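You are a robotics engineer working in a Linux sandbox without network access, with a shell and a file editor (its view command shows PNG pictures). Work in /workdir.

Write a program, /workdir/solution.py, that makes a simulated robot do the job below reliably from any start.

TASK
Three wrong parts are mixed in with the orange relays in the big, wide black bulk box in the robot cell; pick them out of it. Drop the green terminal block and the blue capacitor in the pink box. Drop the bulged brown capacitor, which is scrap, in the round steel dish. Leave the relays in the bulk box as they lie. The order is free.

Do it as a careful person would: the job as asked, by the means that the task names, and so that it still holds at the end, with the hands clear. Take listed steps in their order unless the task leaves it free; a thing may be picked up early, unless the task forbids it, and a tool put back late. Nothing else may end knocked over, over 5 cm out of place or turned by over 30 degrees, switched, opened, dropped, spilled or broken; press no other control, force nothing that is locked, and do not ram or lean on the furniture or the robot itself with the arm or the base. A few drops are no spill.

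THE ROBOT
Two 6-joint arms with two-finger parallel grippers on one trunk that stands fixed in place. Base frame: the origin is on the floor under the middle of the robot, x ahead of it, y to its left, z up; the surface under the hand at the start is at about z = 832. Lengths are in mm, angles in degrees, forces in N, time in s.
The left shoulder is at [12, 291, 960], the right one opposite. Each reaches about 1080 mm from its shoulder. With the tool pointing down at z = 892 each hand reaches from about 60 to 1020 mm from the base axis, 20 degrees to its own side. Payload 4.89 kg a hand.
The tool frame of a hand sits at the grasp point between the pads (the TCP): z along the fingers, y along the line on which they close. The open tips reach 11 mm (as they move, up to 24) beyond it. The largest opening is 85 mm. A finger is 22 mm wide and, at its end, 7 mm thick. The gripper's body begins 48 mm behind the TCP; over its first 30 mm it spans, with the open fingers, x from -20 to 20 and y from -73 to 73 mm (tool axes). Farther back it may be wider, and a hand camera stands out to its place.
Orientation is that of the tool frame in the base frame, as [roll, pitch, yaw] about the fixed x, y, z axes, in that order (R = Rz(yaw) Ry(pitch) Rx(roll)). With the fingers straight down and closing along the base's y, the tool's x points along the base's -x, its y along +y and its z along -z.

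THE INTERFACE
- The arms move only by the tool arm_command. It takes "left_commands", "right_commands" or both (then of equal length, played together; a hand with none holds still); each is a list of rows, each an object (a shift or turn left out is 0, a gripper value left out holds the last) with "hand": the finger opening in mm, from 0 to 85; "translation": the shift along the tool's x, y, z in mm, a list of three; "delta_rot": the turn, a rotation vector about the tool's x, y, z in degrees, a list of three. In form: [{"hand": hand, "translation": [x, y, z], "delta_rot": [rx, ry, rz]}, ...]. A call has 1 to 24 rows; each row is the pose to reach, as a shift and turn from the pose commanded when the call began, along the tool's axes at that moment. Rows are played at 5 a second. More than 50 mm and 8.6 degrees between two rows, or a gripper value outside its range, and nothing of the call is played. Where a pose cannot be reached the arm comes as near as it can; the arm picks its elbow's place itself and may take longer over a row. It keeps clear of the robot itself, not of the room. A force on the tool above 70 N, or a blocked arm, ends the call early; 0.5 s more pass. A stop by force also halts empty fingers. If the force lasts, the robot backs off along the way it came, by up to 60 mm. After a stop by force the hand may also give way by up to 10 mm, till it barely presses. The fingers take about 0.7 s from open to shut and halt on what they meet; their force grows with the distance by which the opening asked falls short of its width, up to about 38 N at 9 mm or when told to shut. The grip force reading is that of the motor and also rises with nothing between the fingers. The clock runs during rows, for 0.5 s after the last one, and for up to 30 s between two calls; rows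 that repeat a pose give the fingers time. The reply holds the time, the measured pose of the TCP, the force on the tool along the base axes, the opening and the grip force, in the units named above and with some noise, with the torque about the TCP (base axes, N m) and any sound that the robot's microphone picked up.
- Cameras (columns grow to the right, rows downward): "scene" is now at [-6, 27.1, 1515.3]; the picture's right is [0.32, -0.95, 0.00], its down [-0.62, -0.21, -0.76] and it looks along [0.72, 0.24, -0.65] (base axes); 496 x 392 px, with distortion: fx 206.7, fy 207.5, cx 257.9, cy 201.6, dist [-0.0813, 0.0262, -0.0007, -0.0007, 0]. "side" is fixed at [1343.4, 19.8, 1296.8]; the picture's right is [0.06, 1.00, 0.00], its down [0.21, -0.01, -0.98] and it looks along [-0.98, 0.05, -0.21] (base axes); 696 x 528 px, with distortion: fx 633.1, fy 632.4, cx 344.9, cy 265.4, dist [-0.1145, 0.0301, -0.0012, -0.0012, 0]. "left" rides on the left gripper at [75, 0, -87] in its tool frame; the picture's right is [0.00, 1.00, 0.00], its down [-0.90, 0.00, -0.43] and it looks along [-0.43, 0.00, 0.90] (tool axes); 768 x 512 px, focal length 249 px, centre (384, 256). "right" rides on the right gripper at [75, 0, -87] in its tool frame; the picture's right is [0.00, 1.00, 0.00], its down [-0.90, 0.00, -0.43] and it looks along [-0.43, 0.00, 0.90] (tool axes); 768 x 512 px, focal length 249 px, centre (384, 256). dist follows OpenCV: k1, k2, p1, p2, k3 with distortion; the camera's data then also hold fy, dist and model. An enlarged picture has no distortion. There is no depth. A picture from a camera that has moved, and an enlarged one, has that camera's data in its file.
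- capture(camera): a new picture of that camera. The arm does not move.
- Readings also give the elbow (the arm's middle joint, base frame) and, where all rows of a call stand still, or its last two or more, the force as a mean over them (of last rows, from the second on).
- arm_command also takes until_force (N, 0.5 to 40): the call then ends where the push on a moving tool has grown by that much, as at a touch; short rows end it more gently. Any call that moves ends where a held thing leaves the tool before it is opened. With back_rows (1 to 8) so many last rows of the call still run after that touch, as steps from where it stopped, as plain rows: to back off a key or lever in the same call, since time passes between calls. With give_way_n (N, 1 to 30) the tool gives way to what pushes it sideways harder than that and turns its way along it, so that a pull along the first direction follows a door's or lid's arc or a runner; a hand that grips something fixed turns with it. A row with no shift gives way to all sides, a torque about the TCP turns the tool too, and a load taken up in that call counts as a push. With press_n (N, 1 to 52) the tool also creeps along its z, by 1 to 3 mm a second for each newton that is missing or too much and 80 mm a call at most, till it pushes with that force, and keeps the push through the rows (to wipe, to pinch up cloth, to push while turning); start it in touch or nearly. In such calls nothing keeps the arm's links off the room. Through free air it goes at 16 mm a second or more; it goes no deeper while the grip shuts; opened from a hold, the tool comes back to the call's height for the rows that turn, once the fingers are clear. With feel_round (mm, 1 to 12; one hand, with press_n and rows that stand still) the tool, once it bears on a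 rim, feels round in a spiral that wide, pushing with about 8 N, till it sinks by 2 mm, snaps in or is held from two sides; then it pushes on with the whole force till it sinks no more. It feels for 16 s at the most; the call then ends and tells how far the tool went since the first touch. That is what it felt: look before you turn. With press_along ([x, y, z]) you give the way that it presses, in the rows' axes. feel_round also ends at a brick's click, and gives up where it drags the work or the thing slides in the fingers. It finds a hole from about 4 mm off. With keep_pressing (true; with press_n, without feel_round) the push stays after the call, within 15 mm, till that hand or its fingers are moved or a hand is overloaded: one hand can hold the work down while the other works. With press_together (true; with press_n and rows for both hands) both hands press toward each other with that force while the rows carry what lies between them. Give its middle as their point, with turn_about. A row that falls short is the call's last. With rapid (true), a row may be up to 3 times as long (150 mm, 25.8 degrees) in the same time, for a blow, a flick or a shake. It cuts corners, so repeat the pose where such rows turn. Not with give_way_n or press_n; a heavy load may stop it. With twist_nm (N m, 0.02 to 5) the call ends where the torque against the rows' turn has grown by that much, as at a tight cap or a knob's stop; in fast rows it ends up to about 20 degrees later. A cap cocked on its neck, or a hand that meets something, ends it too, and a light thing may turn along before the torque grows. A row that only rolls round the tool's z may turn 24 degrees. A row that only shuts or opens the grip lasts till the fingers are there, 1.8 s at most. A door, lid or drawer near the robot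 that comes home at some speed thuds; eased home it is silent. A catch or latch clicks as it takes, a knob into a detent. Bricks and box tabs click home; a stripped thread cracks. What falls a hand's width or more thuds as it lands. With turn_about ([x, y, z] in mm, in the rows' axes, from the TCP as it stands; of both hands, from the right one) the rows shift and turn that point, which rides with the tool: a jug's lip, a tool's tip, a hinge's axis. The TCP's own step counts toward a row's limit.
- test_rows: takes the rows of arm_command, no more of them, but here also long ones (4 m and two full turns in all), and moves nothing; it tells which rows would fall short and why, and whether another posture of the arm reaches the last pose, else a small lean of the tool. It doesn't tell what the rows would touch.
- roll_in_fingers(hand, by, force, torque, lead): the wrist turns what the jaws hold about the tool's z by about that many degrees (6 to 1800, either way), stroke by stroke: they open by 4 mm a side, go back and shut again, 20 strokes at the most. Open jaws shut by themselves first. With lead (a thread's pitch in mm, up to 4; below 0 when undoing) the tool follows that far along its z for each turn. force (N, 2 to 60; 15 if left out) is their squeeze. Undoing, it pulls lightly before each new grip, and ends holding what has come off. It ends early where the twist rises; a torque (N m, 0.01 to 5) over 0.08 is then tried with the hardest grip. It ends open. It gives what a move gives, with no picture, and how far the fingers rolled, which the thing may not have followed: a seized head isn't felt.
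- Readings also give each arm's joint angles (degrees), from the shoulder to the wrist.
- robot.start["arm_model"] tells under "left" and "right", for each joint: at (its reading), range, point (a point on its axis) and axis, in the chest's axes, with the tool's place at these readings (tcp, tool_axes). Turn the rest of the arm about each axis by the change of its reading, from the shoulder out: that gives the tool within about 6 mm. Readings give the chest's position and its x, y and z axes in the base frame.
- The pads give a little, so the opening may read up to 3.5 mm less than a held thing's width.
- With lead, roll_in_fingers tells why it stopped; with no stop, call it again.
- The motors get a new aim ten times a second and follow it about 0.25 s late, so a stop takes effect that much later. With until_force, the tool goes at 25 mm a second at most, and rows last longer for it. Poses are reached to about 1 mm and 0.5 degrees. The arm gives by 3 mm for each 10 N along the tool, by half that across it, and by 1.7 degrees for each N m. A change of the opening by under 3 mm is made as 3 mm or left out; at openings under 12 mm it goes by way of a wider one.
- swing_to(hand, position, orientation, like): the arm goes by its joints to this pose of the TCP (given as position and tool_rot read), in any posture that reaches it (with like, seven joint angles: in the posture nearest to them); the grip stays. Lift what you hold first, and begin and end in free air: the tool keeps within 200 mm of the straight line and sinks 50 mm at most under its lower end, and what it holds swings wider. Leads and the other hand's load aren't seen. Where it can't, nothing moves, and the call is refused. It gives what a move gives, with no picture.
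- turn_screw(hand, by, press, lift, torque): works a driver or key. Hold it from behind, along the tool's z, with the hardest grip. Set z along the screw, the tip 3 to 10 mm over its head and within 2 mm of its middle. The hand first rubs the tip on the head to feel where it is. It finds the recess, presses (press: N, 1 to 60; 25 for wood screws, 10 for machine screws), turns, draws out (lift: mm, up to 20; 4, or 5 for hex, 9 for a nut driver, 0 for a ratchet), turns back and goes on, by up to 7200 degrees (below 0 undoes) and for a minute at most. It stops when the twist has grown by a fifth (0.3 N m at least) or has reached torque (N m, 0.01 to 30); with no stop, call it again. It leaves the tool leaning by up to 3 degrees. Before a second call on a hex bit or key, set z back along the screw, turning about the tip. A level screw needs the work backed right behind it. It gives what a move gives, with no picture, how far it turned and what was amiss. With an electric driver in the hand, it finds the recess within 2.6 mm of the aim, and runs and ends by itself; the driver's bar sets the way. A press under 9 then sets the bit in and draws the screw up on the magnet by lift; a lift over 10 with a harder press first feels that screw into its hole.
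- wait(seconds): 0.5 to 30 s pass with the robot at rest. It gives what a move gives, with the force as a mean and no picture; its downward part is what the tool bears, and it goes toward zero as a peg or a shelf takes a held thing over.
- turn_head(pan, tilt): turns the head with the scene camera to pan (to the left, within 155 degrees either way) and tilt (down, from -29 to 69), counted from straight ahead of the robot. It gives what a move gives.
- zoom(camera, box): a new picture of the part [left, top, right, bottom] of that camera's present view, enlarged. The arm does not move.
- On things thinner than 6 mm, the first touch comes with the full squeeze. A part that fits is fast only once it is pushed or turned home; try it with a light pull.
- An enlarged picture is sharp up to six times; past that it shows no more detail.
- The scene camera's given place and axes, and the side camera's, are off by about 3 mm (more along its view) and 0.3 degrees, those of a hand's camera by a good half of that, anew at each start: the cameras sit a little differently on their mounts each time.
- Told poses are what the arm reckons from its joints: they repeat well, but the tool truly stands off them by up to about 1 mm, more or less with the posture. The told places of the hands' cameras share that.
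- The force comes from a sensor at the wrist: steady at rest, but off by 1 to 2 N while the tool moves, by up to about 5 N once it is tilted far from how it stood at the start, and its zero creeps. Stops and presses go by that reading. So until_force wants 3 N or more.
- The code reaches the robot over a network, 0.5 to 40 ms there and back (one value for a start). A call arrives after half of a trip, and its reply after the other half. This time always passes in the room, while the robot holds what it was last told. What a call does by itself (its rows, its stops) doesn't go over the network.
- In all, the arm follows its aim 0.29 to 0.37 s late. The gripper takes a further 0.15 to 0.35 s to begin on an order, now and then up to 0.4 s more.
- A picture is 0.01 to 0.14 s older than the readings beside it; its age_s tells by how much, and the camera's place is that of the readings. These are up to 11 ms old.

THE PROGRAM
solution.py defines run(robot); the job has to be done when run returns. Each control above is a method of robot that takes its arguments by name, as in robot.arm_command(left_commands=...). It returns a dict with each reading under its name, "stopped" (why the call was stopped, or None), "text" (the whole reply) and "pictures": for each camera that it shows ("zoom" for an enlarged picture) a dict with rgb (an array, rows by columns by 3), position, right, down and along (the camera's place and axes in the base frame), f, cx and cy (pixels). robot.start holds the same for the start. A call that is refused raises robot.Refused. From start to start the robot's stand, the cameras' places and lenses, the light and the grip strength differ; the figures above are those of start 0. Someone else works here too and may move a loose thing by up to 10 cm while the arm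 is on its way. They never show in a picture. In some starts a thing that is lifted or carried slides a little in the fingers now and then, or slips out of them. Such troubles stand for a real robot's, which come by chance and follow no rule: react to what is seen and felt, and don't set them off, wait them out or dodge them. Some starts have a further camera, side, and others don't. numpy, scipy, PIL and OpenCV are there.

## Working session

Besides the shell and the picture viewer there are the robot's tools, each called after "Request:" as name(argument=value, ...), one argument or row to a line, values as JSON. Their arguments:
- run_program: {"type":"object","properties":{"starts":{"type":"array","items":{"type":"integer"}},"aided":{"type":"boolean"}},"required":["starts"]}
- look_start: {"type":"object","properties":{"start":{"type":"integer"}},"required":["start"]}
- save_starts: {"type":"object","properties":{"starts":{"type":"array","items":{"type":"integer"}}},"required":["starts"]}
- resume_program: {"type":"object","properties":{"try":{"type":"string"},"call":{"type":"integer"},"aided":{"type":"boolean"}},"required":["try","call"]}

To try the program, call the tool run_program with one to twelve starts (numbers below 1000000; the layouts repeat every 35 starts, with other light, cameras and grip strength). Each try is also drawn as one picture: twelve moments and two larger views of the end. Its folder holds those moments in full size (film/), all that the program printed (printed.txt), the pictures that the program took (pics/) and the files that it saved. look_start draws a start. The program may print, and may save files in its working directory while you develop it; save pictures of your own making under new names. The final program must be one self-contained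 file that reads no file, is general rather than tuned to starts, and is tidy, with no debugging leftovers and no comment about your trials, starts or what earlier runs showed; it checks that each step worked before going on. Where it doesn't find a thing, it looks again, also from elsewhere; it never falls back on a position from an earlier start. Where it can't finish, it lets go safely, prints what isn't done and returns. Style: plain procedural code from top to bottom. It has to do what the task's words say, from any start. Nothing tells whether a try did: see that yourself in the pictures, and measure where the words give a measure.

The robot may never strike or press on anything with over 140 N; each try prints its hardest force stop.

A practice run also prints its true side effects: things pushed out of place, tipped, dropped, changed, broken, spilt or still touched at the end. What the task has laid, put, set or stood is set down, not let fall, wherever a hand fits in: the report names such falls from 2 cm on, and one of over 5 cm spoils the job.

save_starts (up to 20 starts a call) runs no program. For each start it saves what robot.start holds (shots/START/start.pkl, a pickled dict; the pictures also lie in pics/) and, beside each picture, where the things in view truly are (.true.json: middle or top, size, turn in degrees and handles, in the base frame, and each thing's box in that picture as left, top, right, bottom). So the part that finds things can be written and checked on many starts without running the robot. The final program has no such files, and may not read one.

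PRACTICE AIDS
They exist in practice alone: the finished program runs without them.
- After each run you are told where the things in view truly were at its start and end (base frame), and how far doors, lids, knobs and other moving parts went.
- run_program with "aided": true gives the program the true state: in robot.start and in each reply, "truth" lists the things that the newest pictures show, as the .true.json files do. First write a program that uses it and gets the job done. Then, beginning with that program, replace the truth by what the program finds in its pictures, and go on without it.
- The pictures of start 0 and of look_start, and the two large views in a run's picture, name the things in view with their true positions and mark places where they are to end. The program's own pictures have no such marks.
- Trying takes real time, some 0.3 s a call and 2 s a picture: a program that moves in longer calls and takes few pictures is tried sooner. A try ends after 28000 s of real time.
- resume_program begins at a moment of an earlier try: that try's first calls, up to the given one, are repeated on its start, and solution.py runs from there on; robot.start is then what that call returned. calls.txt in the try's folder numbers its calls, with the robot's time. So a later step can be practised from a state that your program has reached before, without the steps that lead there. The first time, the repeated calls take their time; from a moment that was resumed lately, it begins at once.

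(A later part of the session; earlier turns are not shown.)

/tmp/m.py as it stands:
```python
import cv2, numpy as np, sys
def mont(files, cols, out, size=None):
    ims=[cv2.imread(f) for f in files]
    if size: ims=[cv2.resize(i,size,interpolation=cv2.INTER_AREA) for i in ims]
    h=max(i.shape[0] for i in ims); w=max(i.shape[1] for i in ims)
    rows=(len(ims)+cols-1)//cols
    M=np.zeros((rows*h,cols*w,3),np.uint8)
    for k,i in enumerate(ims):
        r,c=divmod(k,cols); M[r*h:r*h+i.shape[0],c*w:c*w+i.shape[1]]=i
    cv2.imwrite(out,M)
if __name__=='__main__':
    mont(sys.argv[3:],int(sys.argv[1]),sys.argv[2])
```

View /tmp/v/a.png

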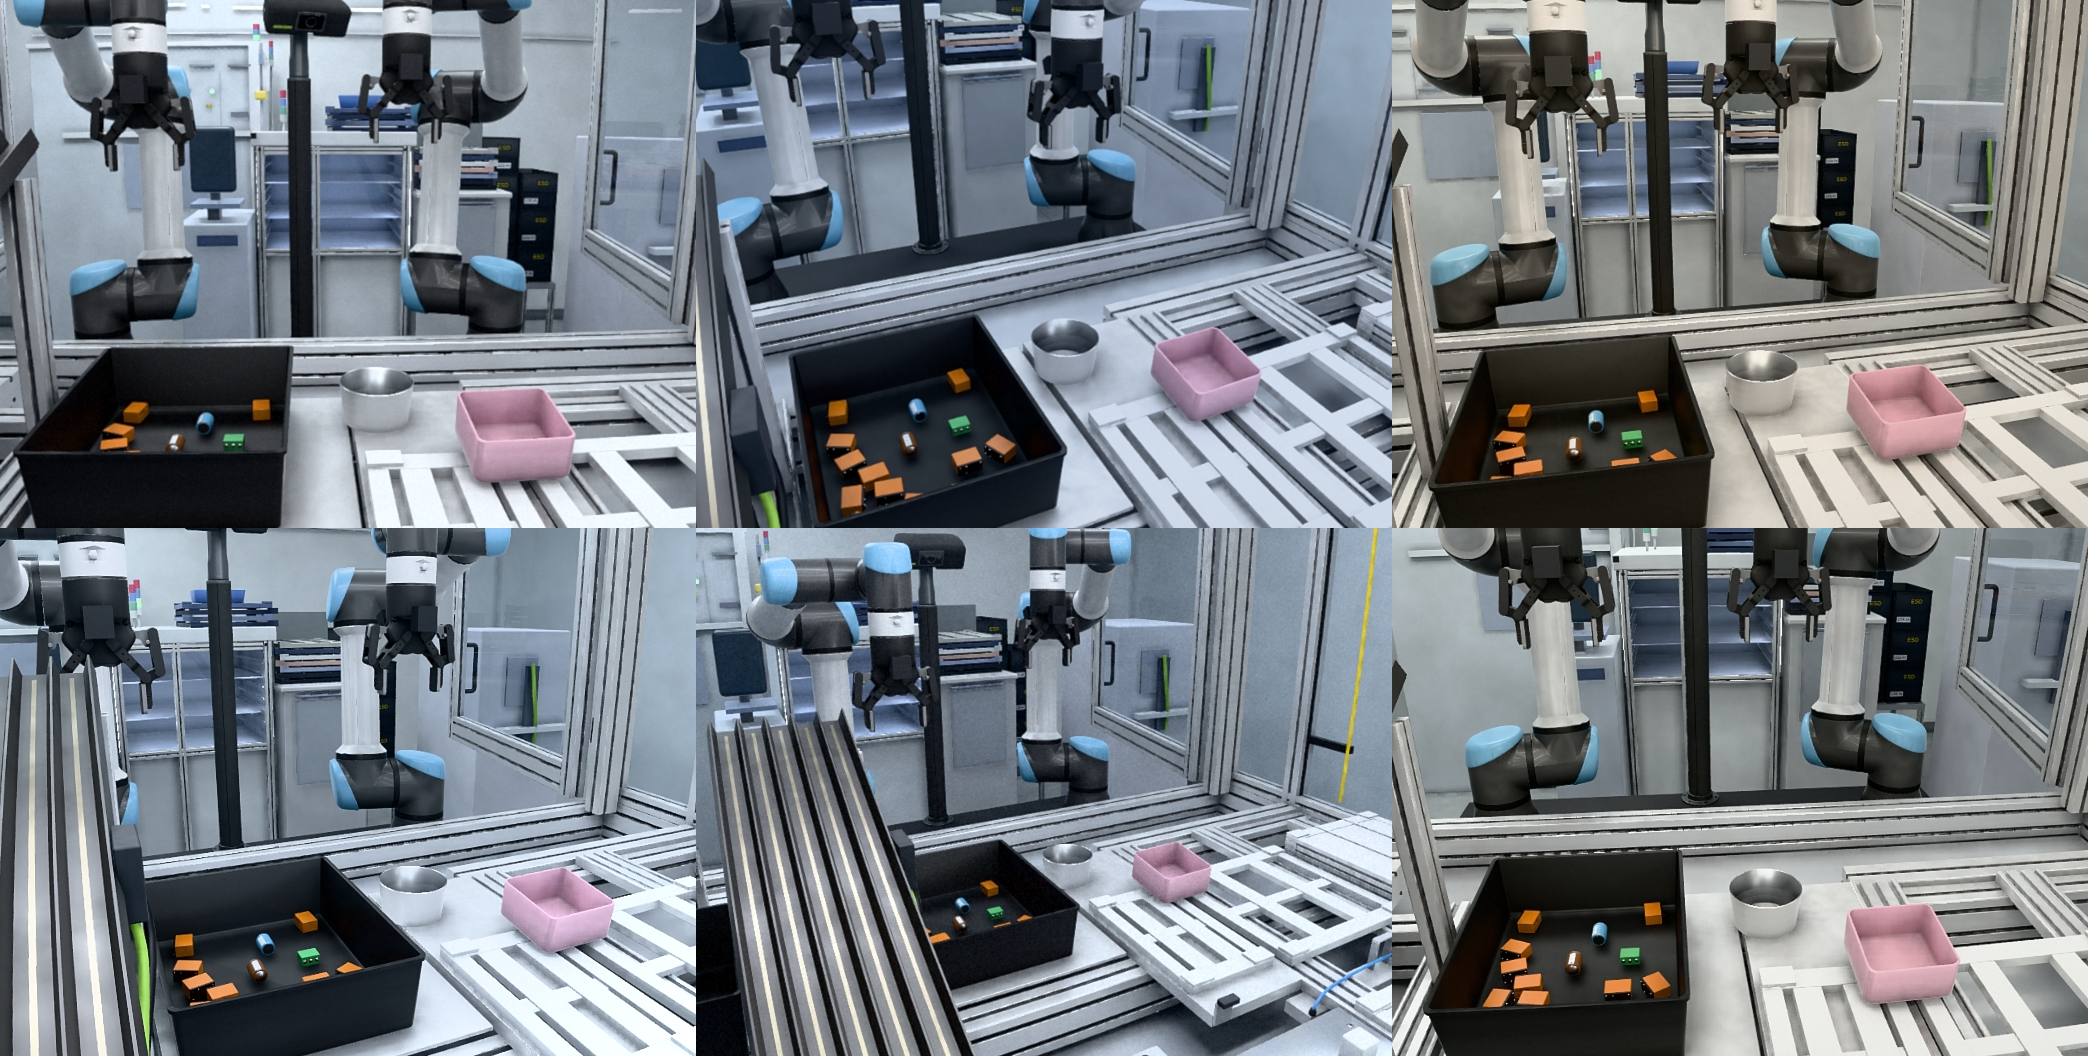

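View /tmp/v/b.png

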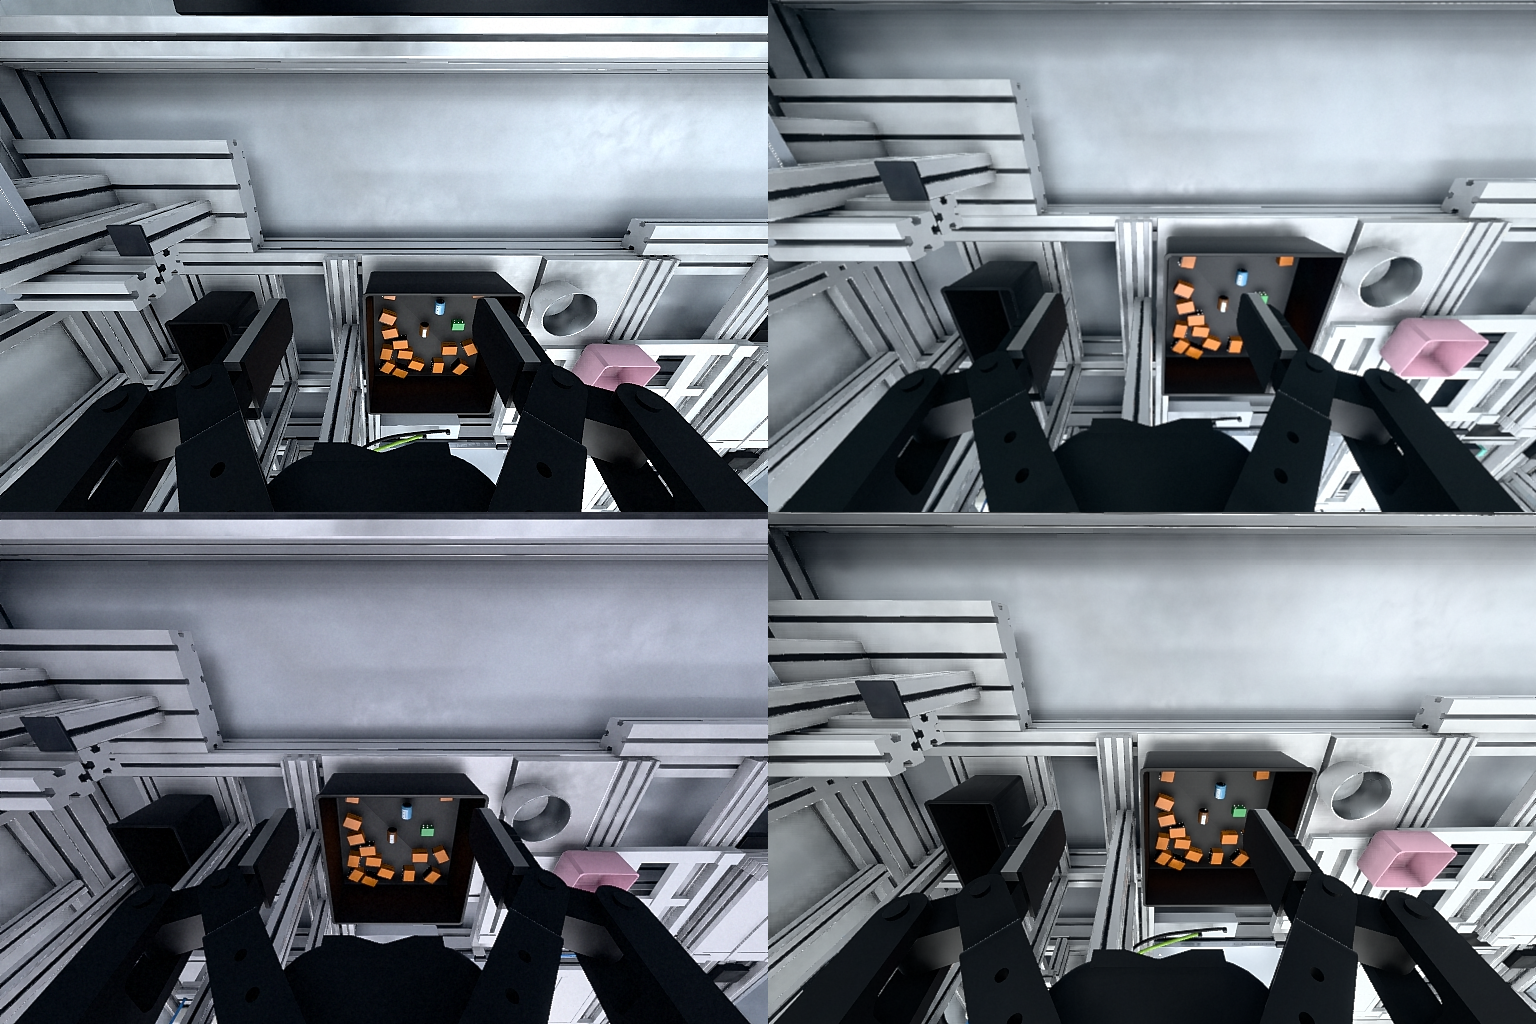

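View /tmp/v/c.png

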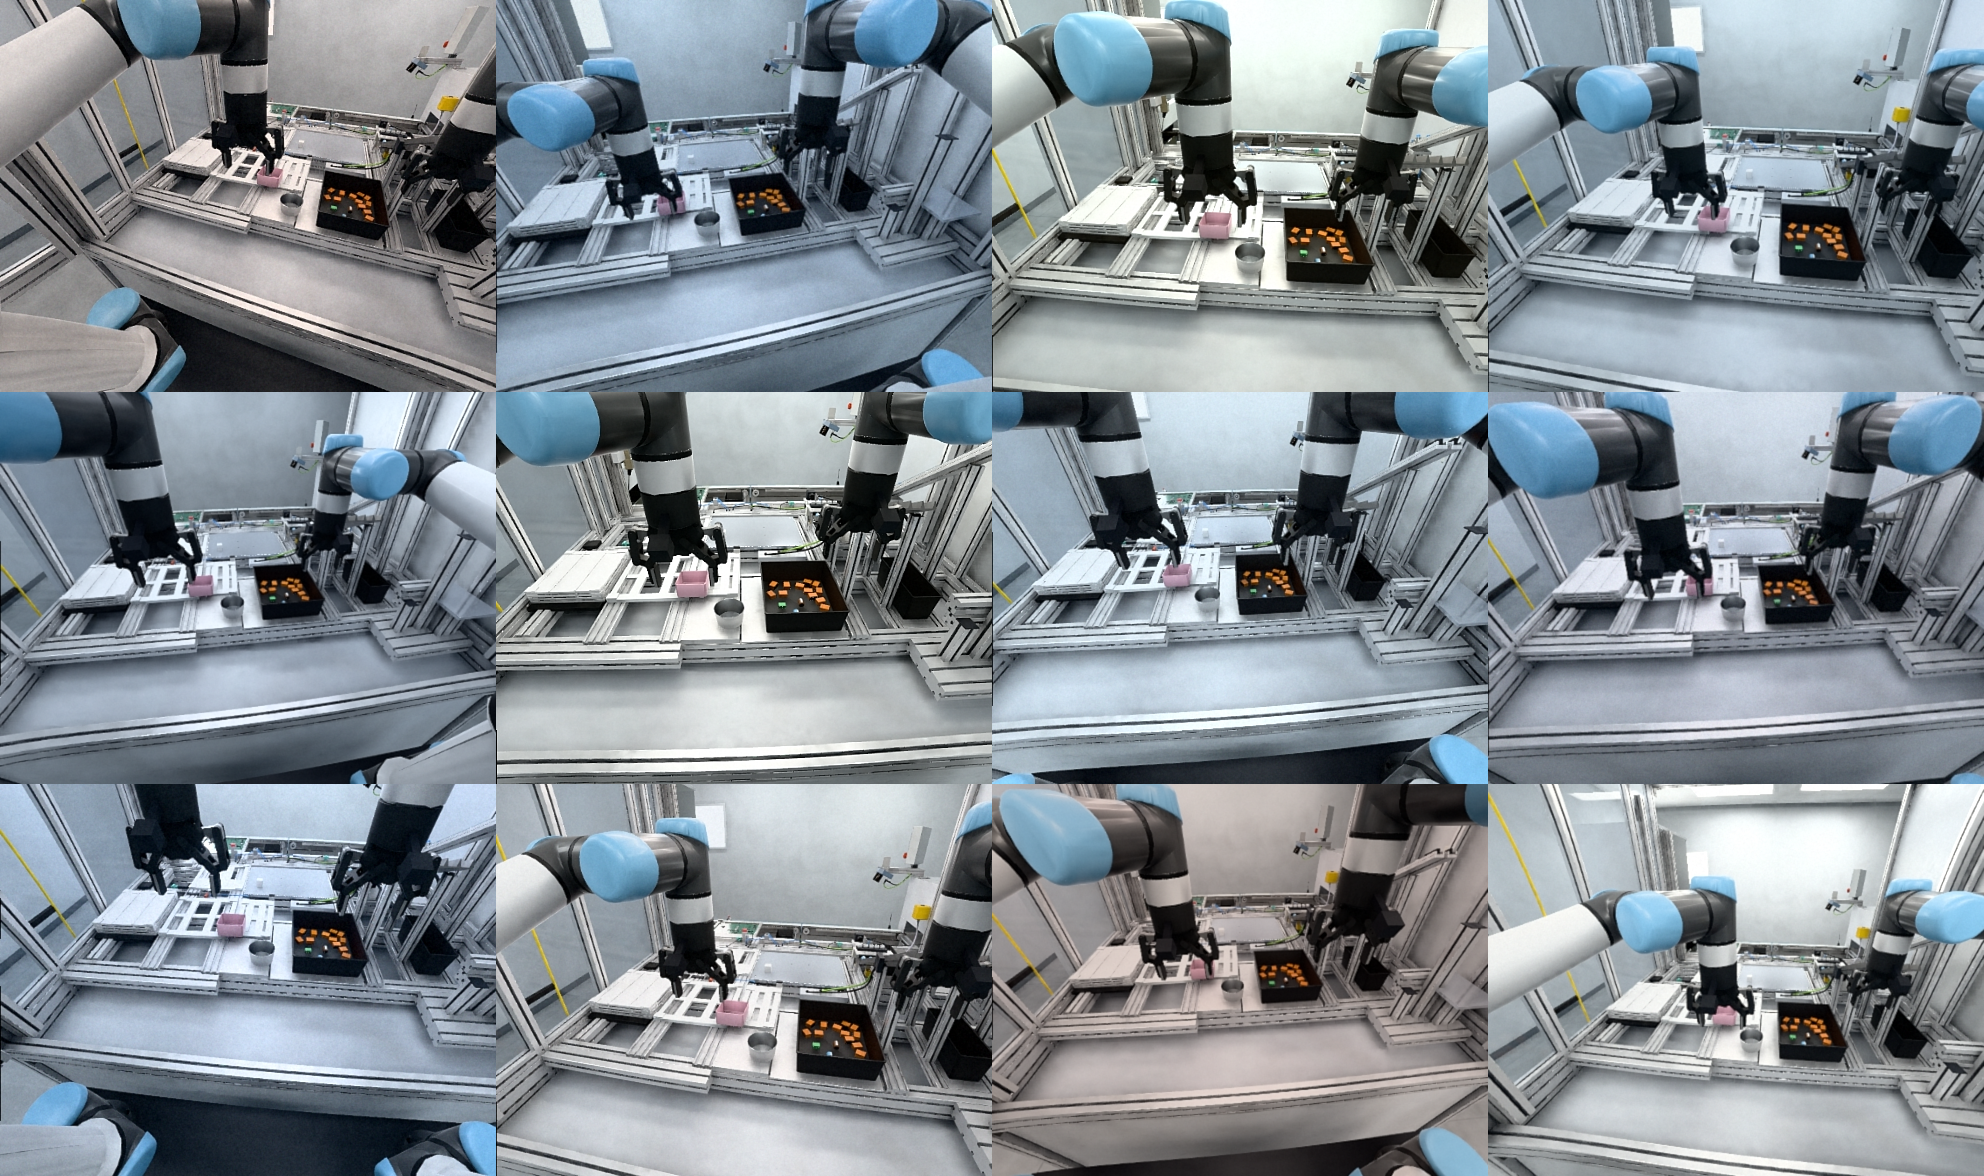

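```bash
cd /workdir; cat > solution.py <<'E'
import numpy as np, pickle
from scipy.spatial.transform import Rotation as Rot
def pose(r,h):
    return np.array(r[h+'_position'],float), Rot.from_euler('xyz',r[h+'_tool_rot'],degrees=True).as_matrix()
def go(robot,r,h,p,R,hand=None,**kw):
    p0,R0=pose(r,h)
    d=R0.T@(np.array(p)-p0); w=Rot.from_matrix(R0.T@R).as_rotvec(degrees=True)
    n=int(max(1,np.ceil(np.linalg.norm(d)/30),np.ceil(np.linalg.norm(w)/7)))
    rows=[{'translation':list(d*(i+1)/n),'delta_rot':list(w*(i+1)/n)} for i in range(n)]
    if hand is not None:
        for x in rows: x['hand']=hand
    return robot.arm_command(**{h+'_commands':rows},**kw)
D=np.diag([-1.,1,-1])
def run(robot):
    r=robot.start
    print(r.get('truth'))
    L=[]
    def keep(x):
        L.append(x); print(x['text'][:1500]); print(list(x.get('pictures',{})), [k for k in x]); return x
    r=keep(go(robot,r,'left',[330,330,1300],D))
    r=keep(go(robot,r,'right',[300,-300,1330],D))
    r=keep(robot.turn_head(pan=-15,tilt=35))
    keep(robot.zoom(camera='scene',box=[130,80,400,290]))
    keep(robot.zoom(camera='scene',box=[200,150,330,250]))
    r=keep(robot.turn_head(pan=-30,tilt=5))
    r=keep(robot.turn_head(pan=30,tilt=5))
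    r=keep(robot.turn_head(pan=0,tilt=35))
    r=keep(go(robot,r,'right',[560,-175,1250],D))
    r=keep(go(robot,r,'right',[720,-160,1150],D))
    keep(robot.capture(camera='right'))
    keep(robot.zoom(camera='right',box=[284,150,484,350]))
    r=keep(go(robot,r,'right',[720,-160,1080],D,hand=35))
    keep(robot.zoom(camera='right',box=[284,150,484,350]))
    keep(robot.capture(camera='side'))
    r=keep(go(robot,r,'right',[680,30,1150],D,hand=0))
    keep(robot.capture(camera='side'))
    pickle.dump(L,open('explore.pkl','wb'))
E
```

```text
(no output)
```

Request:
run_program(
  starts=[2],
  aided=true,
)

```text
start 2: the program ran to its end; ended at 18 s after 17 calls; force stops 0; side effects: none; picture: runs/003_start2/film.png
truly, at the start (base frame, mm): green terminal block middle [680.0, -120.0, 946.0], turned 90.0 degrees; pink antistatic box middle [758.0, 178.0, 988.0], turned 90.0 degrees; blue capacitor middle [634.0, -160.0, 949.0], turned 90.0 degrees; bulged brown capacitor middle [689.0, -185.0, 949.0], turned 90.0 degrees; steel dish middle [620.0, 50.0, 969.0], turned 90.0 degrees; orange relay middle [600.0, -254.0, 947.0], turned 171.0 degrees; orange relay middle [596.0, -92.0, 947.0], turned 4.0 degrees; orange relay middle [661.0, -258.0, 947.0], turned -113.0 degrees; black bulk box middle [700.0, -175.0, 978.0], turned 90.0 degrees; orange relay middle [698.0, -252.0, 947.0], turned -75.0 degrees; orange relay middle [724.0, -232.0, 947.0], turned 96.0 degrees; orange relay middle [743.0, -130.0, 947.0], turned -89.0 degrees; orange relay middle [739.0, -89.0, 947.0], turned -152.0 degrees; orange relay middle [754.0, -221.0, 947.0], turned -98.0 degrees; orange relay middle [751.0, -258.0, 947.0], turned -11.0 degrees
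truly, at the end (base frame, mm): green terminal block middle [680.0, -120.0, 946.0], turned 90.0 degrees; pink antistatic box middle [758.0, 178.0, 988.0], turned 90.0 degrees; blue capacitor middle [634.0, -160.0, 949.0], turned 90.0 degrees; bulged brown capacitor middle [689.0, -185.0, 949.0], turned 90.0 degrees; steel dish middle [620.0, 50.0, 969.0], turned 90.0 degrees; orange relay middle [739.0, -89.0, 947.0], turned -152.0 degrees; orange relay middle [596.0, -92.0, 947.0], turned 4.0 degrees; orange relay middle [743.0, -130.0, 947.0], turned -89.0 degrees; orange relay middle [794.0, -102.0, 947.0], turned 148.0 degrees; black bulk box middle [700.0, -175.0, 978.0], turned 90.0 degrees; narrow white tray middle [870.0, 100.0, 953.0], turned 90.0 degrees; orange relay middle [790.0, -151.0, 947.0], turned 177.0 degrees; orange relay middle [785.0, -197.0, 947.0], turned -112.0 degrees; orange relay middle [754.0, -221.0, 947.0], turned -98.0 degrees; orange relay middle [724.0, -232.0, 947.0], turned 96.0 degrees; orange relay middle [698.0, -252.0, 947.0], turned -75.0 degrees
llow a turn about the tool's z of: [160.0, -180.0]
the right forearm leant on something, up to 28 N
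chest position: [0.0, -0.1, 959.8]
chest axes: [[1.0, 0.0, 0.0], [0.0, 1.0, 0.0], [0.0, 0.0, 1.0]]
head pan, tilt: [0.1, 35.1]
stops so far: 1
stopped in row 3 (right hand): the arm was blocked (forearm on something outside); the commanded pose is now the measured one
[] ['stopped', 'text', 'time_s', 'left_position', 'left_tool_rot', 'left_force', 'left_wrist_torque', 'left_gripper_width', 'left_gripper_force', 'left_joint angles', 'left_elbow', 'right_position', 'right_tool_rot', 'right_force', 'right_wrist_torque', 'right_gripper_width', 'right_gripper_force', 'right_joint angles', 'right_elbow', "right joints allow a turn about the tool's z of", 'the right forearm leant on something, up to 28 N', 'chest position', 'chest axes', 'head pan, tilt', 'stops so far', 'stopped in row 3 (right hand)', 'truth', 'pictures']
2.56 times; it has an f, cx and cy of its own
['zoom'] ['stopped', 'text', '2.56 times; it has an f, cx and cy of its own', 'truth', 'pictures']
taken
['side'] ['stopped', 'text', 'taken', 'truth', 'pictures']
time_s: 18.1
left_position: [330.2, 329.7, 1299.9]
left_tool_rot: [-180.0, 0.0, -179.9]
left_force: [0.2, 0.1, -0.1]
left_wrist_torque: [0.01, 0.03, -0.02]
left_gripper_width: 85.3
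left_gripper_force: 0.0
left_joint angles: [-9.6, -25.9, 0.0, 85.3, 59.3, 90.0, -9.5]
left_elbow: [-122.2, 381.8, 1341.9]
right_position: [680.0, 30.8, 1149.8]
right_tool_rot: [-179.8, -0.1, 179.9]
right_force: [0.1, 0.6, -1.2]
right_wrist_torque: [-0.06, 0.0, -0.02]
right_gripper_width: 0.0
right_gripper_force: 33.4
right_joint angles: [26.0, 41.2, 0.0, 32.2, 73.2, 90.1, 26.1]
right_elbow: [308.0, -291.0, 1279.9]
right joints allow a turn about the tool's z of: [150.0, -200.0]
chest position: [0.1, -0.1, 959.8]
chest axes: [[1.0, 0.0001, -0.0001], [-0.0001, 1.0, 0.0], [0.0001, 0.0, 1.0]]
head pan, tilt: [0.1, 35.1]
stops so far: 1
[] ['stopped', 'text', 'time_s', 'left_position', 'left_tool_rot', 'left_force', 'left_wrist_torque', 'left_gripper_width', 'left_gripper_force', 'left_joint angles', 'left_elbow', 'right_position', 'right_tool_rot', 'right_force', 'right_wrist_torque', 'right_gripper_width', 'right_gripper_force', 'right_joint angles', 'right_elbow', "right joints allow a turn about the tool's z of", 'chest position', 'chest axes', 'head pan, tilt', 'stops so far', 'truth', 'pictures']
taken
['side'] ['stopped', 'text', 'taken', 'truth', 'pictures']
```

```bash
cd /workdir; ls -R runs/003_start2 | head -60; cat runs/003_start2/calls.txt; grep -E "right_pos|right_elbow|right_joint|stopped in|leant" runs/003_start2/printed.txt | grep -v "^\[" 
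```

```text
runs/003_start2:
calls.txt
explore.pkl
film
film.png
pics
printed.txt
solution.py

runs/003_start2/film:
00_0s.png
01_0s.png
02_6s.png
03_6s.png
04_6s.png
05_13s.png
06_13s.png
07_18s.png
08_18s.png
09_18s.png
10_18s.png
11_18s.png

runs/003_start2/pics:
000_left.json
000_left.png
000_right.json
000_right.png
000_scene.json
000_scene.png
000_side.json
000_side.png
005_zoom.json
005_zoom.png
006_zoom.json
006_zoom.png
013_right.json
013_right.png
014_zoom.json
014_zoom.png
016_zoom.json
016_zoom.png
017_side.json
017_side.png
020_side.json
020_side.png
1 2.3 s arm_command
2 4.4 s arm_command
3 5.6 s turn_head
4 5.6 s zoom
5 5.6 s zoom
6 7.0 s turn_head
7 8.7 s turn_head
8 10.1 s turn_head
9 12.7 s arm_command
10 14.8 s arm_command
11 14.8 s capture
12 14.8 s zoom
13 16.0 s arm_command
14 16.0 s zoom
15 16.1 s capture
16 18.1 s arm_command
17 18.1 s capture
right_position: [438.8, -179.0, 1255.4]
right_joint angles: [15.1, -6.3, 0.0, 79.2, 73.0, 90.0, 15.0]
right_elbow: [13.0, -425.0, 1381.8]
right_position: [299.6, -300.1, 1329.8]
right_joint angles: [-3.6, -26.0, 0.0, 80.1, 54.2, 89.8, -3.7]
right_elbow: [-125.9, -401.1, 1342.0]
right_position: [299.7, -300.0, 1329.8]
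right_joint angles: [-3.4, -25.9, 0.0, 80.0, 54.1, 90.0, -3.5]
right_elbow: [-124.9, -402.2, 1341.9]
right_position: [299.7, -300.0, 1329.8]
right_joint angles: [-3.4, -25.9, 0.0, 80.0, 54.1, 90.0, -3.5]
right_elbow: [-124.9, -402.2, 1341.9]
right_position: [299.7, -300.0, 1329.8]
right_joint angles: [-3.4, -25.9, 0.0, 80.0, 54.1, 90.0, -3.5]
right_elbow: [-124.9, -402.2, 1341.9]
right_position: [299.7, -300.0, 1329.8]
right_joint angles: [-3.4, -25.9, 0.0, 80.0, 54.1, 90.0, -3.5]
right_elbow: [-124.9, -402.2, 1341.9]
right_position: [560.6, -176.0, 1249.7]
right_joint angles: [12.1, 8.9, 0.0, 64.5, 73.2, 90.0, 12.0]
right_elbow: [123.0, -399.0, 1380.0]
right_position: [720.1, -160.4, 1151.2]
right_joint angles: [10.6, 29.7, 0.0, 51.0, 80.5, 90.0, 10.5]
right_elbow: [265.0, -375.0, 1328.9]
right_position: [720.0, -160.7, 1113.5]
right_joint angles: [10.6, 28.9, 0.0, 57.6, 86.4, 90.0, 10.7]
right_elbow: [261.2, -375.0, 1332.0]
the right forearm leant on something, up to 28 N
stopped in row 3 (right hand): the arm was blocked (forearm on something outside); the commanded pose is now the measured one
right_position: [680.0, 30.8, 1149.8]
right_joint angles: [26.0, 41.2, 0.0, 32.2, 73.2, 90.1, 26.1]
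right_elbow: [308.0, -291.0, 1279.9]
```

View /workdir/runs/003_start2/film.png

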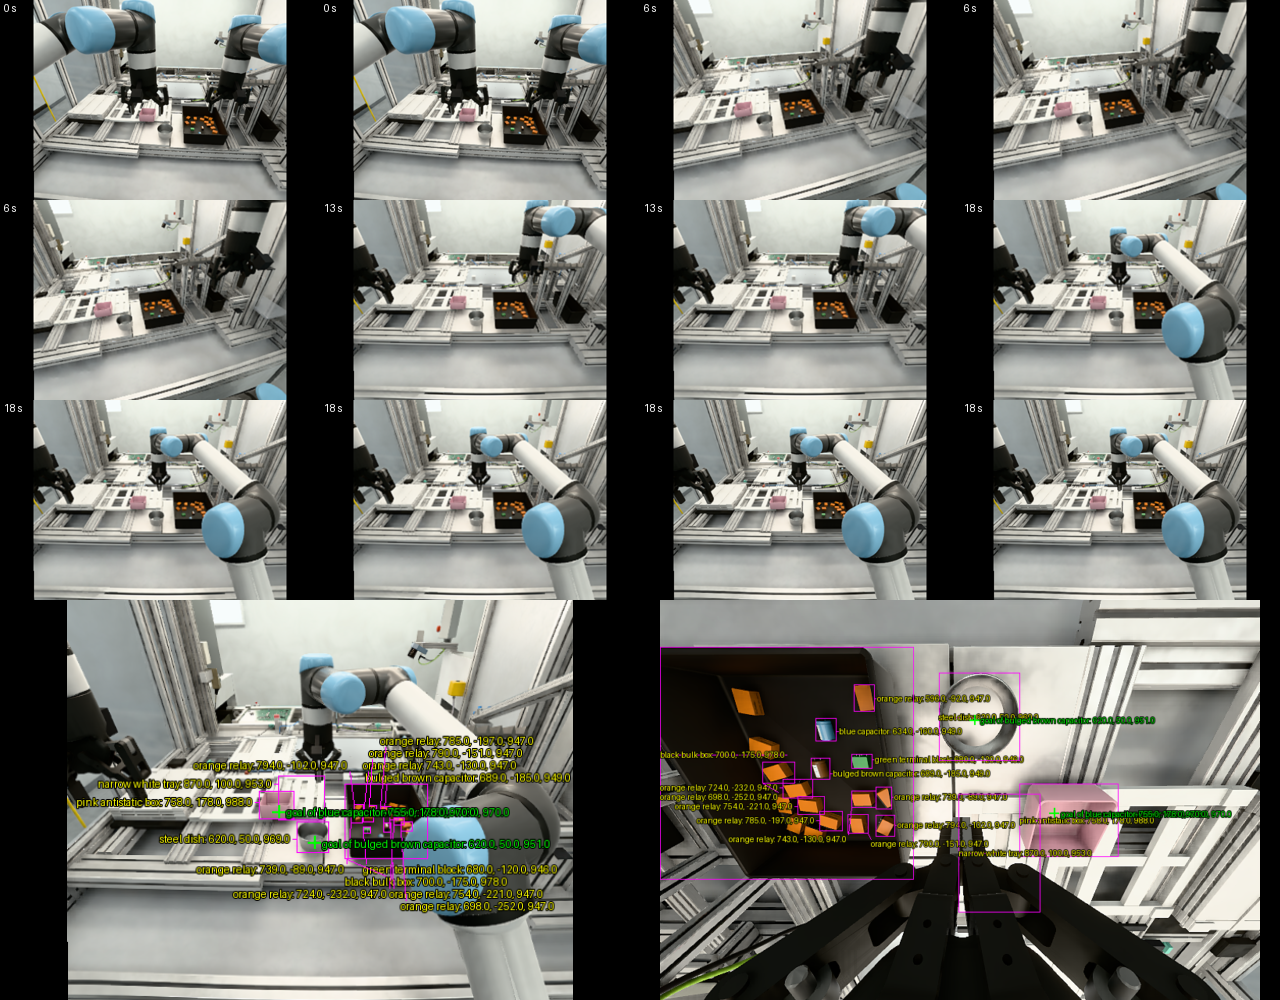

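View /workdir/runs/003_start2/pics/005_zoom.png

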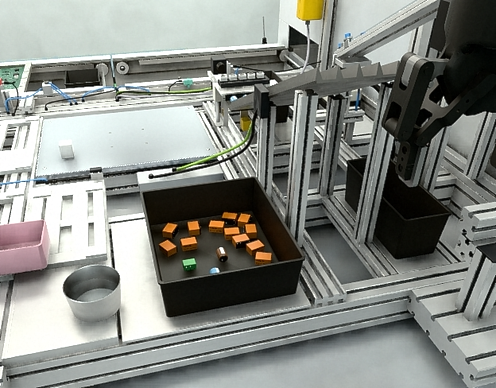

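```bash
cd /workdir/runs/003_start2/pics; python3 /tmp/m.py 2 /tmp/v/a.png 013_right.png 017_side.png 014_zoom.png 006_zoom.png; cat 005_zoom.json 014_zoom.json; python3 -c "
import cv2
for f in ['005_zoom','006_zoom','014_zoom','016_zoom']: print(cv2.imread(f+'.png').shape)"
```

```text
{"position": [-0.9, -22.7, 1523.8], "right": [-0.2571, -0.9664, 0.0], "down": [-0.5548, 0.1476, -0.8188], "along": [0.7913, -0.2105, -0.5741], "f": 476.8, "cx": 234.1, "cy": 224.5, "age_s": 0.12}{"position": [645.3, -161.1, 1238.2], "right": [-0.0011, 1.0, -0.0003], "down": [0.9039, 0.0012, 0.4278], "along": [0.4278, 0.0002, -0.9039], "f": 638.3, "cx": 384.0, "cy": 271.4, "age_s": 0.116}(388, 496, 3)
(388, 496, 3)
(512, 768, 3)
(512, 768, 3)
```

View /tmp/v/a.png

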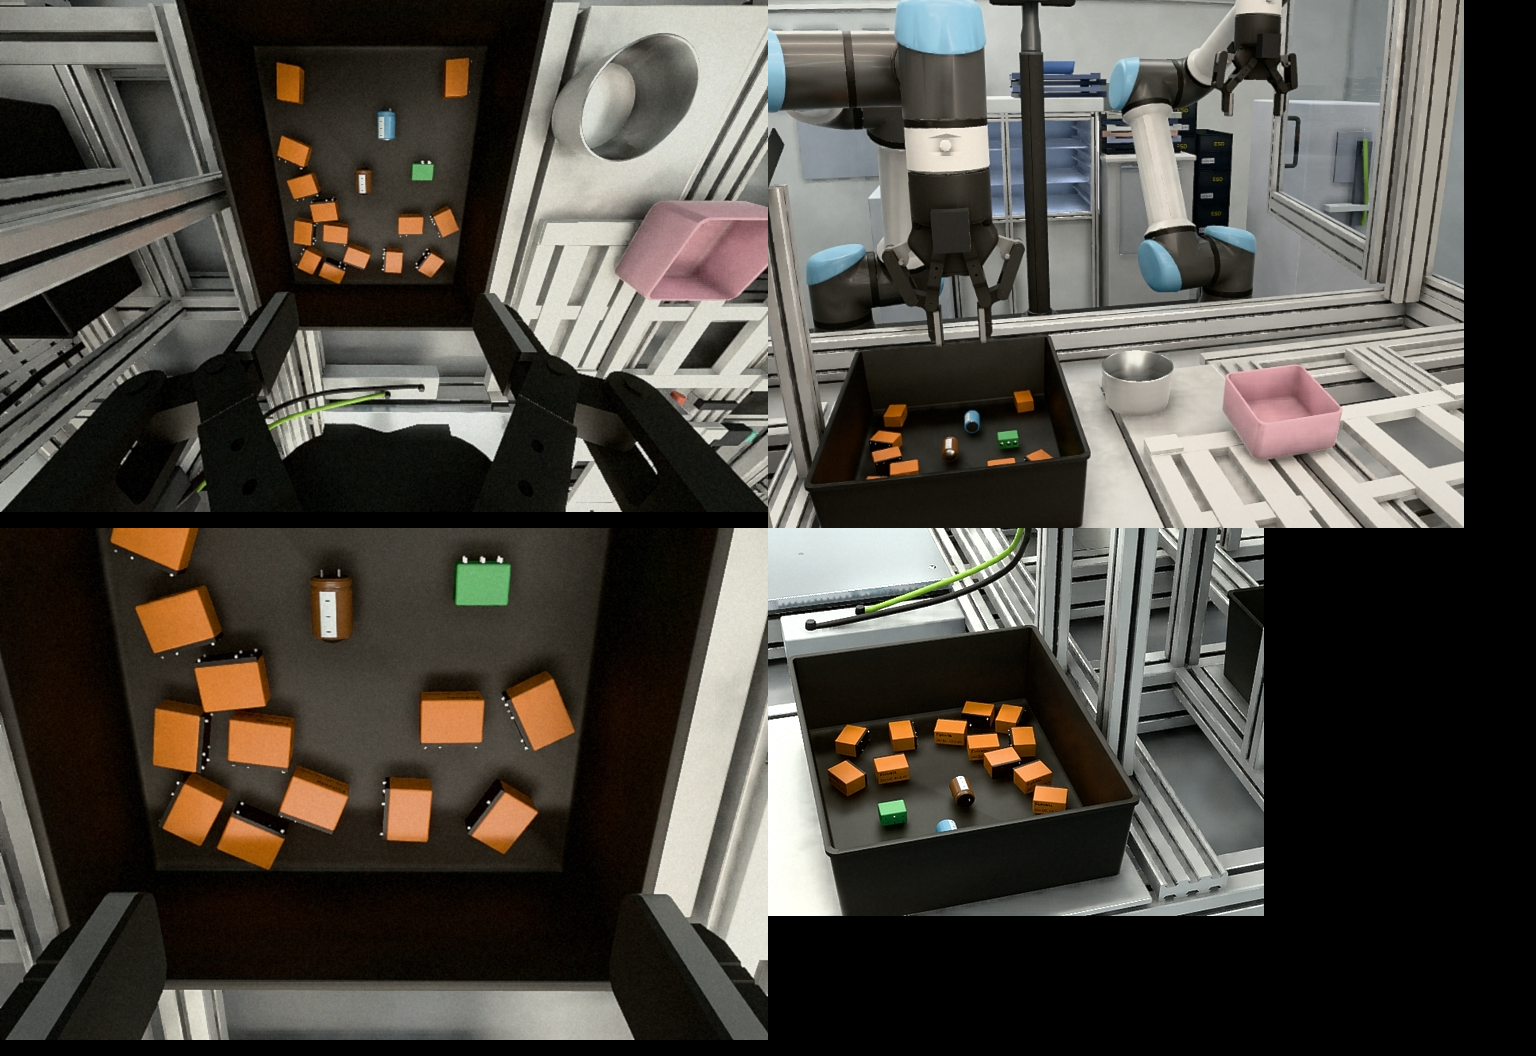

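```bash
cd /workdir; cat > solution.py <<'E'
import numpy as np, pickle
from scipy.spatial.transform import Rotation as Rot
def pose(r,h):
    return np.array(r[h+'_position'],float), Rot.from_euler('xyz',r[h+'_tool_rot'],degrees=True).as_matrix()
def go(robot,r,h,p,R,hand=None,**kw):
    p0,R0=pose(r,h)
    d=R0.T@(np.array(p)-p0); w=Rot.from_matrix(R0.T@R).as_rotvec(degrees=True)
    n=int(max(1,np.ceil(np.linalg.norm(d)/30),np.ceil(np.linalg.norm(w)/7)))
    rows=[{'translation':list(d*(i+1)/n),'delta_rot':list(w*(i+1)/n)} for i in range(n)]
    if hand is not None:
        for x in rows: x['hand']=hand
    return robot.arm_command(**{h+'_commands':rows},**kw)
D=np.diag([-1.,1,-1])
def Y(a): return Rot.from_euler('z',a,degrees=True).as_matrix()@D
def run(robot):
    r=robot.start
    L=[]
    def keep(x):
        L.append(x); print({k:v for k,v in x.items() if k.startswith('left') or k=='stopped'}); return x
    def zoomat(p,half):
        c=robot.start['pictures']['side']
        d=np.array(p)-c['position']; u=c['cx']+c['f']*(d@c['right'])/(d@c['along']); v=c['cy']+c['f']*(d@c['down'])/(d@c['along'])
        x=robot.zoom(camera='side',box=[max(0,int(u-half*1.3)),max(0,int(v-half)),int(u+half*1.3),int(v+half)]); x['r']={k:v for k,v in r.items() if k.startswith('left')}; keep(x)
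    r=keep(go(robot,r,'right',[300,-300,1330],D))
    P=np.array([640,60,1120.])
    r=keep(go(robot,r,'left',P+[0,0,80],D))
    r=keep(go(robot,r,'left',P,D))
    zoomat(P+[0,0,60],100)
    for w in (50,34,18):
        r=keep(go(robot,r,'left',P,D,hand=w))
        zoomat(P+[0,0,60],100)
        keep(robot.capture(camera='left'))
    r=keep(go(robot,r,'left',P,Y(90),hand=34))
    zoomat(P+[0,0,60],100)
    keep(robot.capture(camera='left'))
    r=keep(go(robot,r,'left',P+[0,0,100],Y(90),hand=34))
    keep(robot.capture(camera='left'))
    r=keep(go(robot,r,'left',P+[0,0,100],Y(0),hand=34))
    r=keep(go(robot,r,'left',P+[0,0,100],Y(-90),hand=34))
    keep(robot.capture(camera='left'))
    r=keep(go(robot,r,'left',P+[0,0,100],Y(0),hand=34))
    keep(robot.capture(camera='left'))
    # finger length by touch on the plate
    for w in (85,60,45,34,25,18,0):
        r=keep(go(robot,r,'left',[700,20,1040],Y(90),hand=w) if w==85 else go(robot,r,'left',[700,20,985],Y(90),hand=w))
        if w==85: r=keep(go(robot,r,'left',[700,20,1040],Y(90),hand=34)); continue
        r=keep(go(robot,r,'left',[700,20,955],Y(90),until_force=4))
        print('TOUCH',w,r['left_position'],r['left_force'],r['left_gripper_width'],r['stopped'])
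        r=keep(go(robot,r,'left',[700,20,985],Y(90)))
    r=keep(go(robot,r,'left',[700,20,1100],Y(90)))
    pickle.dump(L,open('explore.pkl','wb'))
E
sed -i 's/for w in (85,60,45,34,25,18,0)/for w in (85,34,25,18,0)/; s/\[700,20,\([0-9]*\)\],Y(90)/[715,25,\1],Y(0)/g' solution.py; tail -12 solution.py
```

```text
    keep(robot.capture(camera='left'))
    r=keep(go(robot,r,'left',P+[0,0,100],Y(0),hand=34))
    keep(robot.capture(camera='left'))
    # finger length by touch on the plate
    for w in (85,34,25,18,0):
        r=keep(go(robot,r,'left',[715,25,1040],Y(0),hand=w) if w==85 else go(robot,r,'left',[715,25,985],Y(0),hand=w))
        if w==85: r=keep(go(robot,r,'left',[715,25,1040],Y(0),hand=34)); continue
        r=keep(go(robot,r,'left',[715,25,955],Y(0),until_force=4))
        print('TOUCH',w,r['left_position'],r['left_force'],r['left_gripper_width'],r['stopped'])
        r=keep(go(robot,r,'left',[715,25,985],Y(0)))
    r=keep(go(robot,r,'left',[715,25,1100],Y(0)))
    pickle.dump(L,open('explore.pkl','wb'))
```

```bash
cd /workdir; sed -i 's/\[715,25,/[695,28,/g' solution.py
```

```text
(no output)
```

Request:
run_program(
  starts=[2],
  aided=true,
)

```text
start 2: the program ran to its end; ended at 46 s after 38 calls; force stops 0; side effects: none; picture: runs/004_start2/film.png
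truly, at the start (base frame, mm): green terminal block middle [680.0, -120.0, 946.0], turned 90.0 degrees; pink antistatic box middle [758.0, 178.0, 988.0], turned 90.0 degrees; blue capacitor middle [634.0, -160.0, 949.0], turned 90.0 degrees; bulged brown capacitor middle [689.0, -185.0, 949.0], turned 90.0 degrees; steel dish middle [620.0, 50.0, 969.0], turned 90.0 degrees; orange relay middle [600.0, -254.0, 947.0], turned 171.0 degrees; orange relay middle [596.0, -92.0, 947.0], turned 4.0 degrees; orange relay middle [661.0, -258.0, 947.0], turned -113.0 degrees; black bulk box middle [700.0, -175.0, 978.0], turned 90.0 degrees; orange relay middle [698.0, -252.0, 947.0], turned -75.0 degrees; orange relay middle [724.0, -232.0, 947.0], turned 96.0 degrees; orange relay middle [743.0, -130.0, 947.0], turned -89.0 degrees; orange relay middle [739.0, -89.0, 947.0], turned -152.0 degrees; orange relay middle [754.0, -221.0, 947.0], turned -98.0 degrees; orange relay middle [751.0, -258.0, 947.0], turned -11.0 degrees
truly, at the end (base frame, mm): green terminal block middle [680.0, -120.0, 946.0], turned 90.0 degrees; pink antistatic box middle [758.0, 178.0, 988.0], turned 90.0 degrees; blue capacitor middle [634.0, -160.0, 949.0], turned 90.0 degrees; bulged brown capacitor middle [689.0, -185.0, 949.0], turned 90.0 degrees; steel dish middle [620.0, 50.0, 969.0], turned 90.0 degrees; orange relay middle [739.0, -89.0, 947.0], turned -152.0 degrees; orange relay middle [596.0, -92.0, 947.0], turned 4.0 degrees; orange relay middle [794.0, -102.0, 947.0], turned 148.0 degrees; orange relay middle [743.0, -130.0, 947.0], turned -89.0 degrees; narrow white tray middle [870.0, 100.0, 953.0], turned 90.0 degrees; black bulk box middle [700.0, -175.0, 978.0],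 turned 90.0 degrees; orange relay middle [790.0, -151.0, 947.0], turned 177.0 degrees; orange relay middle [785.0, -197.0, 947.0], turned -112.0 degrees; orange relay middle [754.0, -221.0, 947.0], turned -98.0 degrees; orange relay middle [724.0, -232.0, 947.0], turned 96.0 degrees; orange relay middle [805.0, -229.0, 947.0], turned 64.0 degrees
in row 1 (left hand): the force on the tool changed by as much as was asked; the commanded pose now lies on the row's line, as far along as the tool got
{'stopped': None, 'left_position': [694.9, 28.8, 985.2], 'left_tool_rot': [-179.6, 0.1, -180.0], 'left_force': [0.6, -0.6, -0.7], 'left_wrist_torque': [0.09, 0.09, -0.02], 'left_gripper_width': 18.0, 'left_gripper_force': 0.0, 'left_joint angles': [21.2, 35.8, 0.0, 65.7, 101.7, 89.7, 21.2], 'left_elbow': [289.1, 323.9, 1305.0], "left joints allow a turn about the tool's z of": [190.0, -150.0]}
{'stopped': None, 'left_position': [694.9, 27.5, 985.1], 'left_tool_rot': [179.9, 0.0, 180.0], 'left_force': [0.4, -0.1, -0.4], 'left_wrist_torque': [0.02, 0.06, -0.03], 'left_gripper_width': 0.0, 'left_gripper_force': 33.5, 'left_joint angles': [21.4, 36.0, 0.0, 65.2, 101.2, 90.1, 21.5], 'left_elbow': [290.1, 321.9, 1304.1], "left joints allow a turn about the tool's z of": [190.0, -150.0]}
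{'stopped': "stopped in row 2 (left hand): the force on the tool changed by as much as was asked; the commanded pose now lies on the row's line, as far along as the tool got", 'left_position': [695.1, 27.3, 967.5], 'left_tool_rot': [179.9, 0.0, 180.0], 'left_force': [-0.1, -0.4, 0.9], 'left_wrist_torque': [0.08, 0.02, 0.0], 'left_gripper_width': 0.0, 'left_gripper_force': 33.3, 'left_joint angles': [21.4, 36.6, 0.0, 66.8, 103.4, 90.1, 21.5], 'left_elbow': [293.0, 321.0, 1301.2], "left joints allow a turn about the tool's z of": [190.0, -150.0]}
TOUCH 0 [695.1, 27.3, 967.5] [-0.1, -0.4, 0.9] 0.0 stopped in row 2 (left hand): the force on the tool changed by as much as was asked; the commanded pose now lies on the row's line, as far along as the tool got
{'stopped': None, 'left_position': [694.7, 28.4, 985.0], 'left_tool_rot': [179.9, 0.0, 180.0], 'left_force': [-0.1, -0.1, -1.2], 'left_wrist_torque': [0.02, -0.01, -0.03], 'left_gripper_width': 0.0, 'left_gripper_force': 33.0, 'left_joint angles': [21.4, 36.0, 0.0, 65.4, 101.3, 90.1, 21.4], 'left_elbow': [290.0, 322.9, 1304.0], "left joints allow a turn about the tool's z of": [190.0, -150.0]}
{'stopped': None, 'left_position': [695.0, 28.7, 1099.9], 'left_tool_rot': [179.9, 0.0, 180.0], 'left_force': [0.7, -0.1, -0.6], 'left_wrist_torque': [0.02, 0.09, -0.03], 'left_gripper_width': 0.0, 'left_gripper_force': 33.1, 'left_joint angles': [21.3, 34.9, 0.0, 50.1, 85.0, 90.1, 21.4], 'left_elbow': [284.0, 325.0, 1307.9], "left joints allow a turn about the tool's z of": [190.0, -150.0]}
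```

```bash
cd /workdir/runs/004_start2; grep TOUCH printed.txt | cut -c1-90; ls pics | grep png | tr '\n' ' '; cat > /tmp/g.py <<'E'
import pickle, numpy as np, cv2
from scipy.spatial.transform import Rotation as Rot
L=pickle.load(open('explore.pkl','rb'))
ims=[]
for x in L:
    if 'r' in x:
        c=x['pictures']['zoom']; im=np.ascontiguousarray(c['rgb'][...,::-1]).copy()
        im=(255*(im/255.)**0.6).astype(np.uint8)
        p=np.array(x['r']['left_position']); R=Rot.from_euler('xyz',x['r']['left_tool_rot'],degrees=True).as_matrix()
        # rectify onto plane x = p.x
        s=2.5
        yy,zz=np.meshgrid(np.arange(-130,130,1/s),np.arange(200,-40,-1/s))
        P=np.stack([np.full_like(yy,p[0]),p[1]+yy,p[2]+zz],-1)-c['position']
        u=c['cx']+c['f']*(P@c['right'])/(P@c['along']); v=c['cy']+c['f']*(P@c['down'])/(P@c['along'])
        o=cv2.remap(im,u.astype('f'),v.astype('f'),cv2.INTER_LINEAR)
        for g in range(-120,130,20):
            cv2.line(o,(int((g+130)*s),0),(int((g+130)*s),600),(0,200,255) if g else (0,0,255),1); cv2.putText(o,str(g),(int((g+130)*s)+2,595),0,.4,(0,0,255))
        for g in range(-20,200,20):
            cv2.line(o,(0,int((200-g)*s)),(650,int((200-g)*s)),(0,200,255) if g else (0,0,255),1); cv2.putText(o,str(g),(2,int((200-g)*s)-2),0,.4,(0,0,255))
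        ims.append(o)
ims.append(ims[-1]*0)
cv2.imwrite('/tmp/v/a.png',np.vstack([np.hstack(ims[:3]),np.hstack(ims[3:6])]))
E
python3 /tmp/g.py
```

```text
TOUCH 34 [694.7, 27.4, 967.0] [-0.4, -0.1, 0.7] 33.8 stopped in row 2 (left hand): the for
TOUCH 25 [694.7, 27.6, 967.6] [-0.3, 0.1, 0.8] 25.2 stopped in row 1 (left hand): the forc
TOUCH 18 [694.9, 27.6, 968.0] [0.0, -0.2, 0.9] 18.0 stopped in row 1 (left hand): the forc
TOUCH 0 [695.1, 27.3, 967.5] [-0.1, -0.4, 0.9] 0.0 stopped in row 2 (left hand): the force
000_left.png 000_right.png 000_scene.png 000_side.png 005_zoom.png 007_zoom.png 008_left.png 010_zoom.png 011_left.png 013_zoom.png 014_left.png 017_zoom.png 018_left.png 020_left.png 024_left.png 026_left.png 
```

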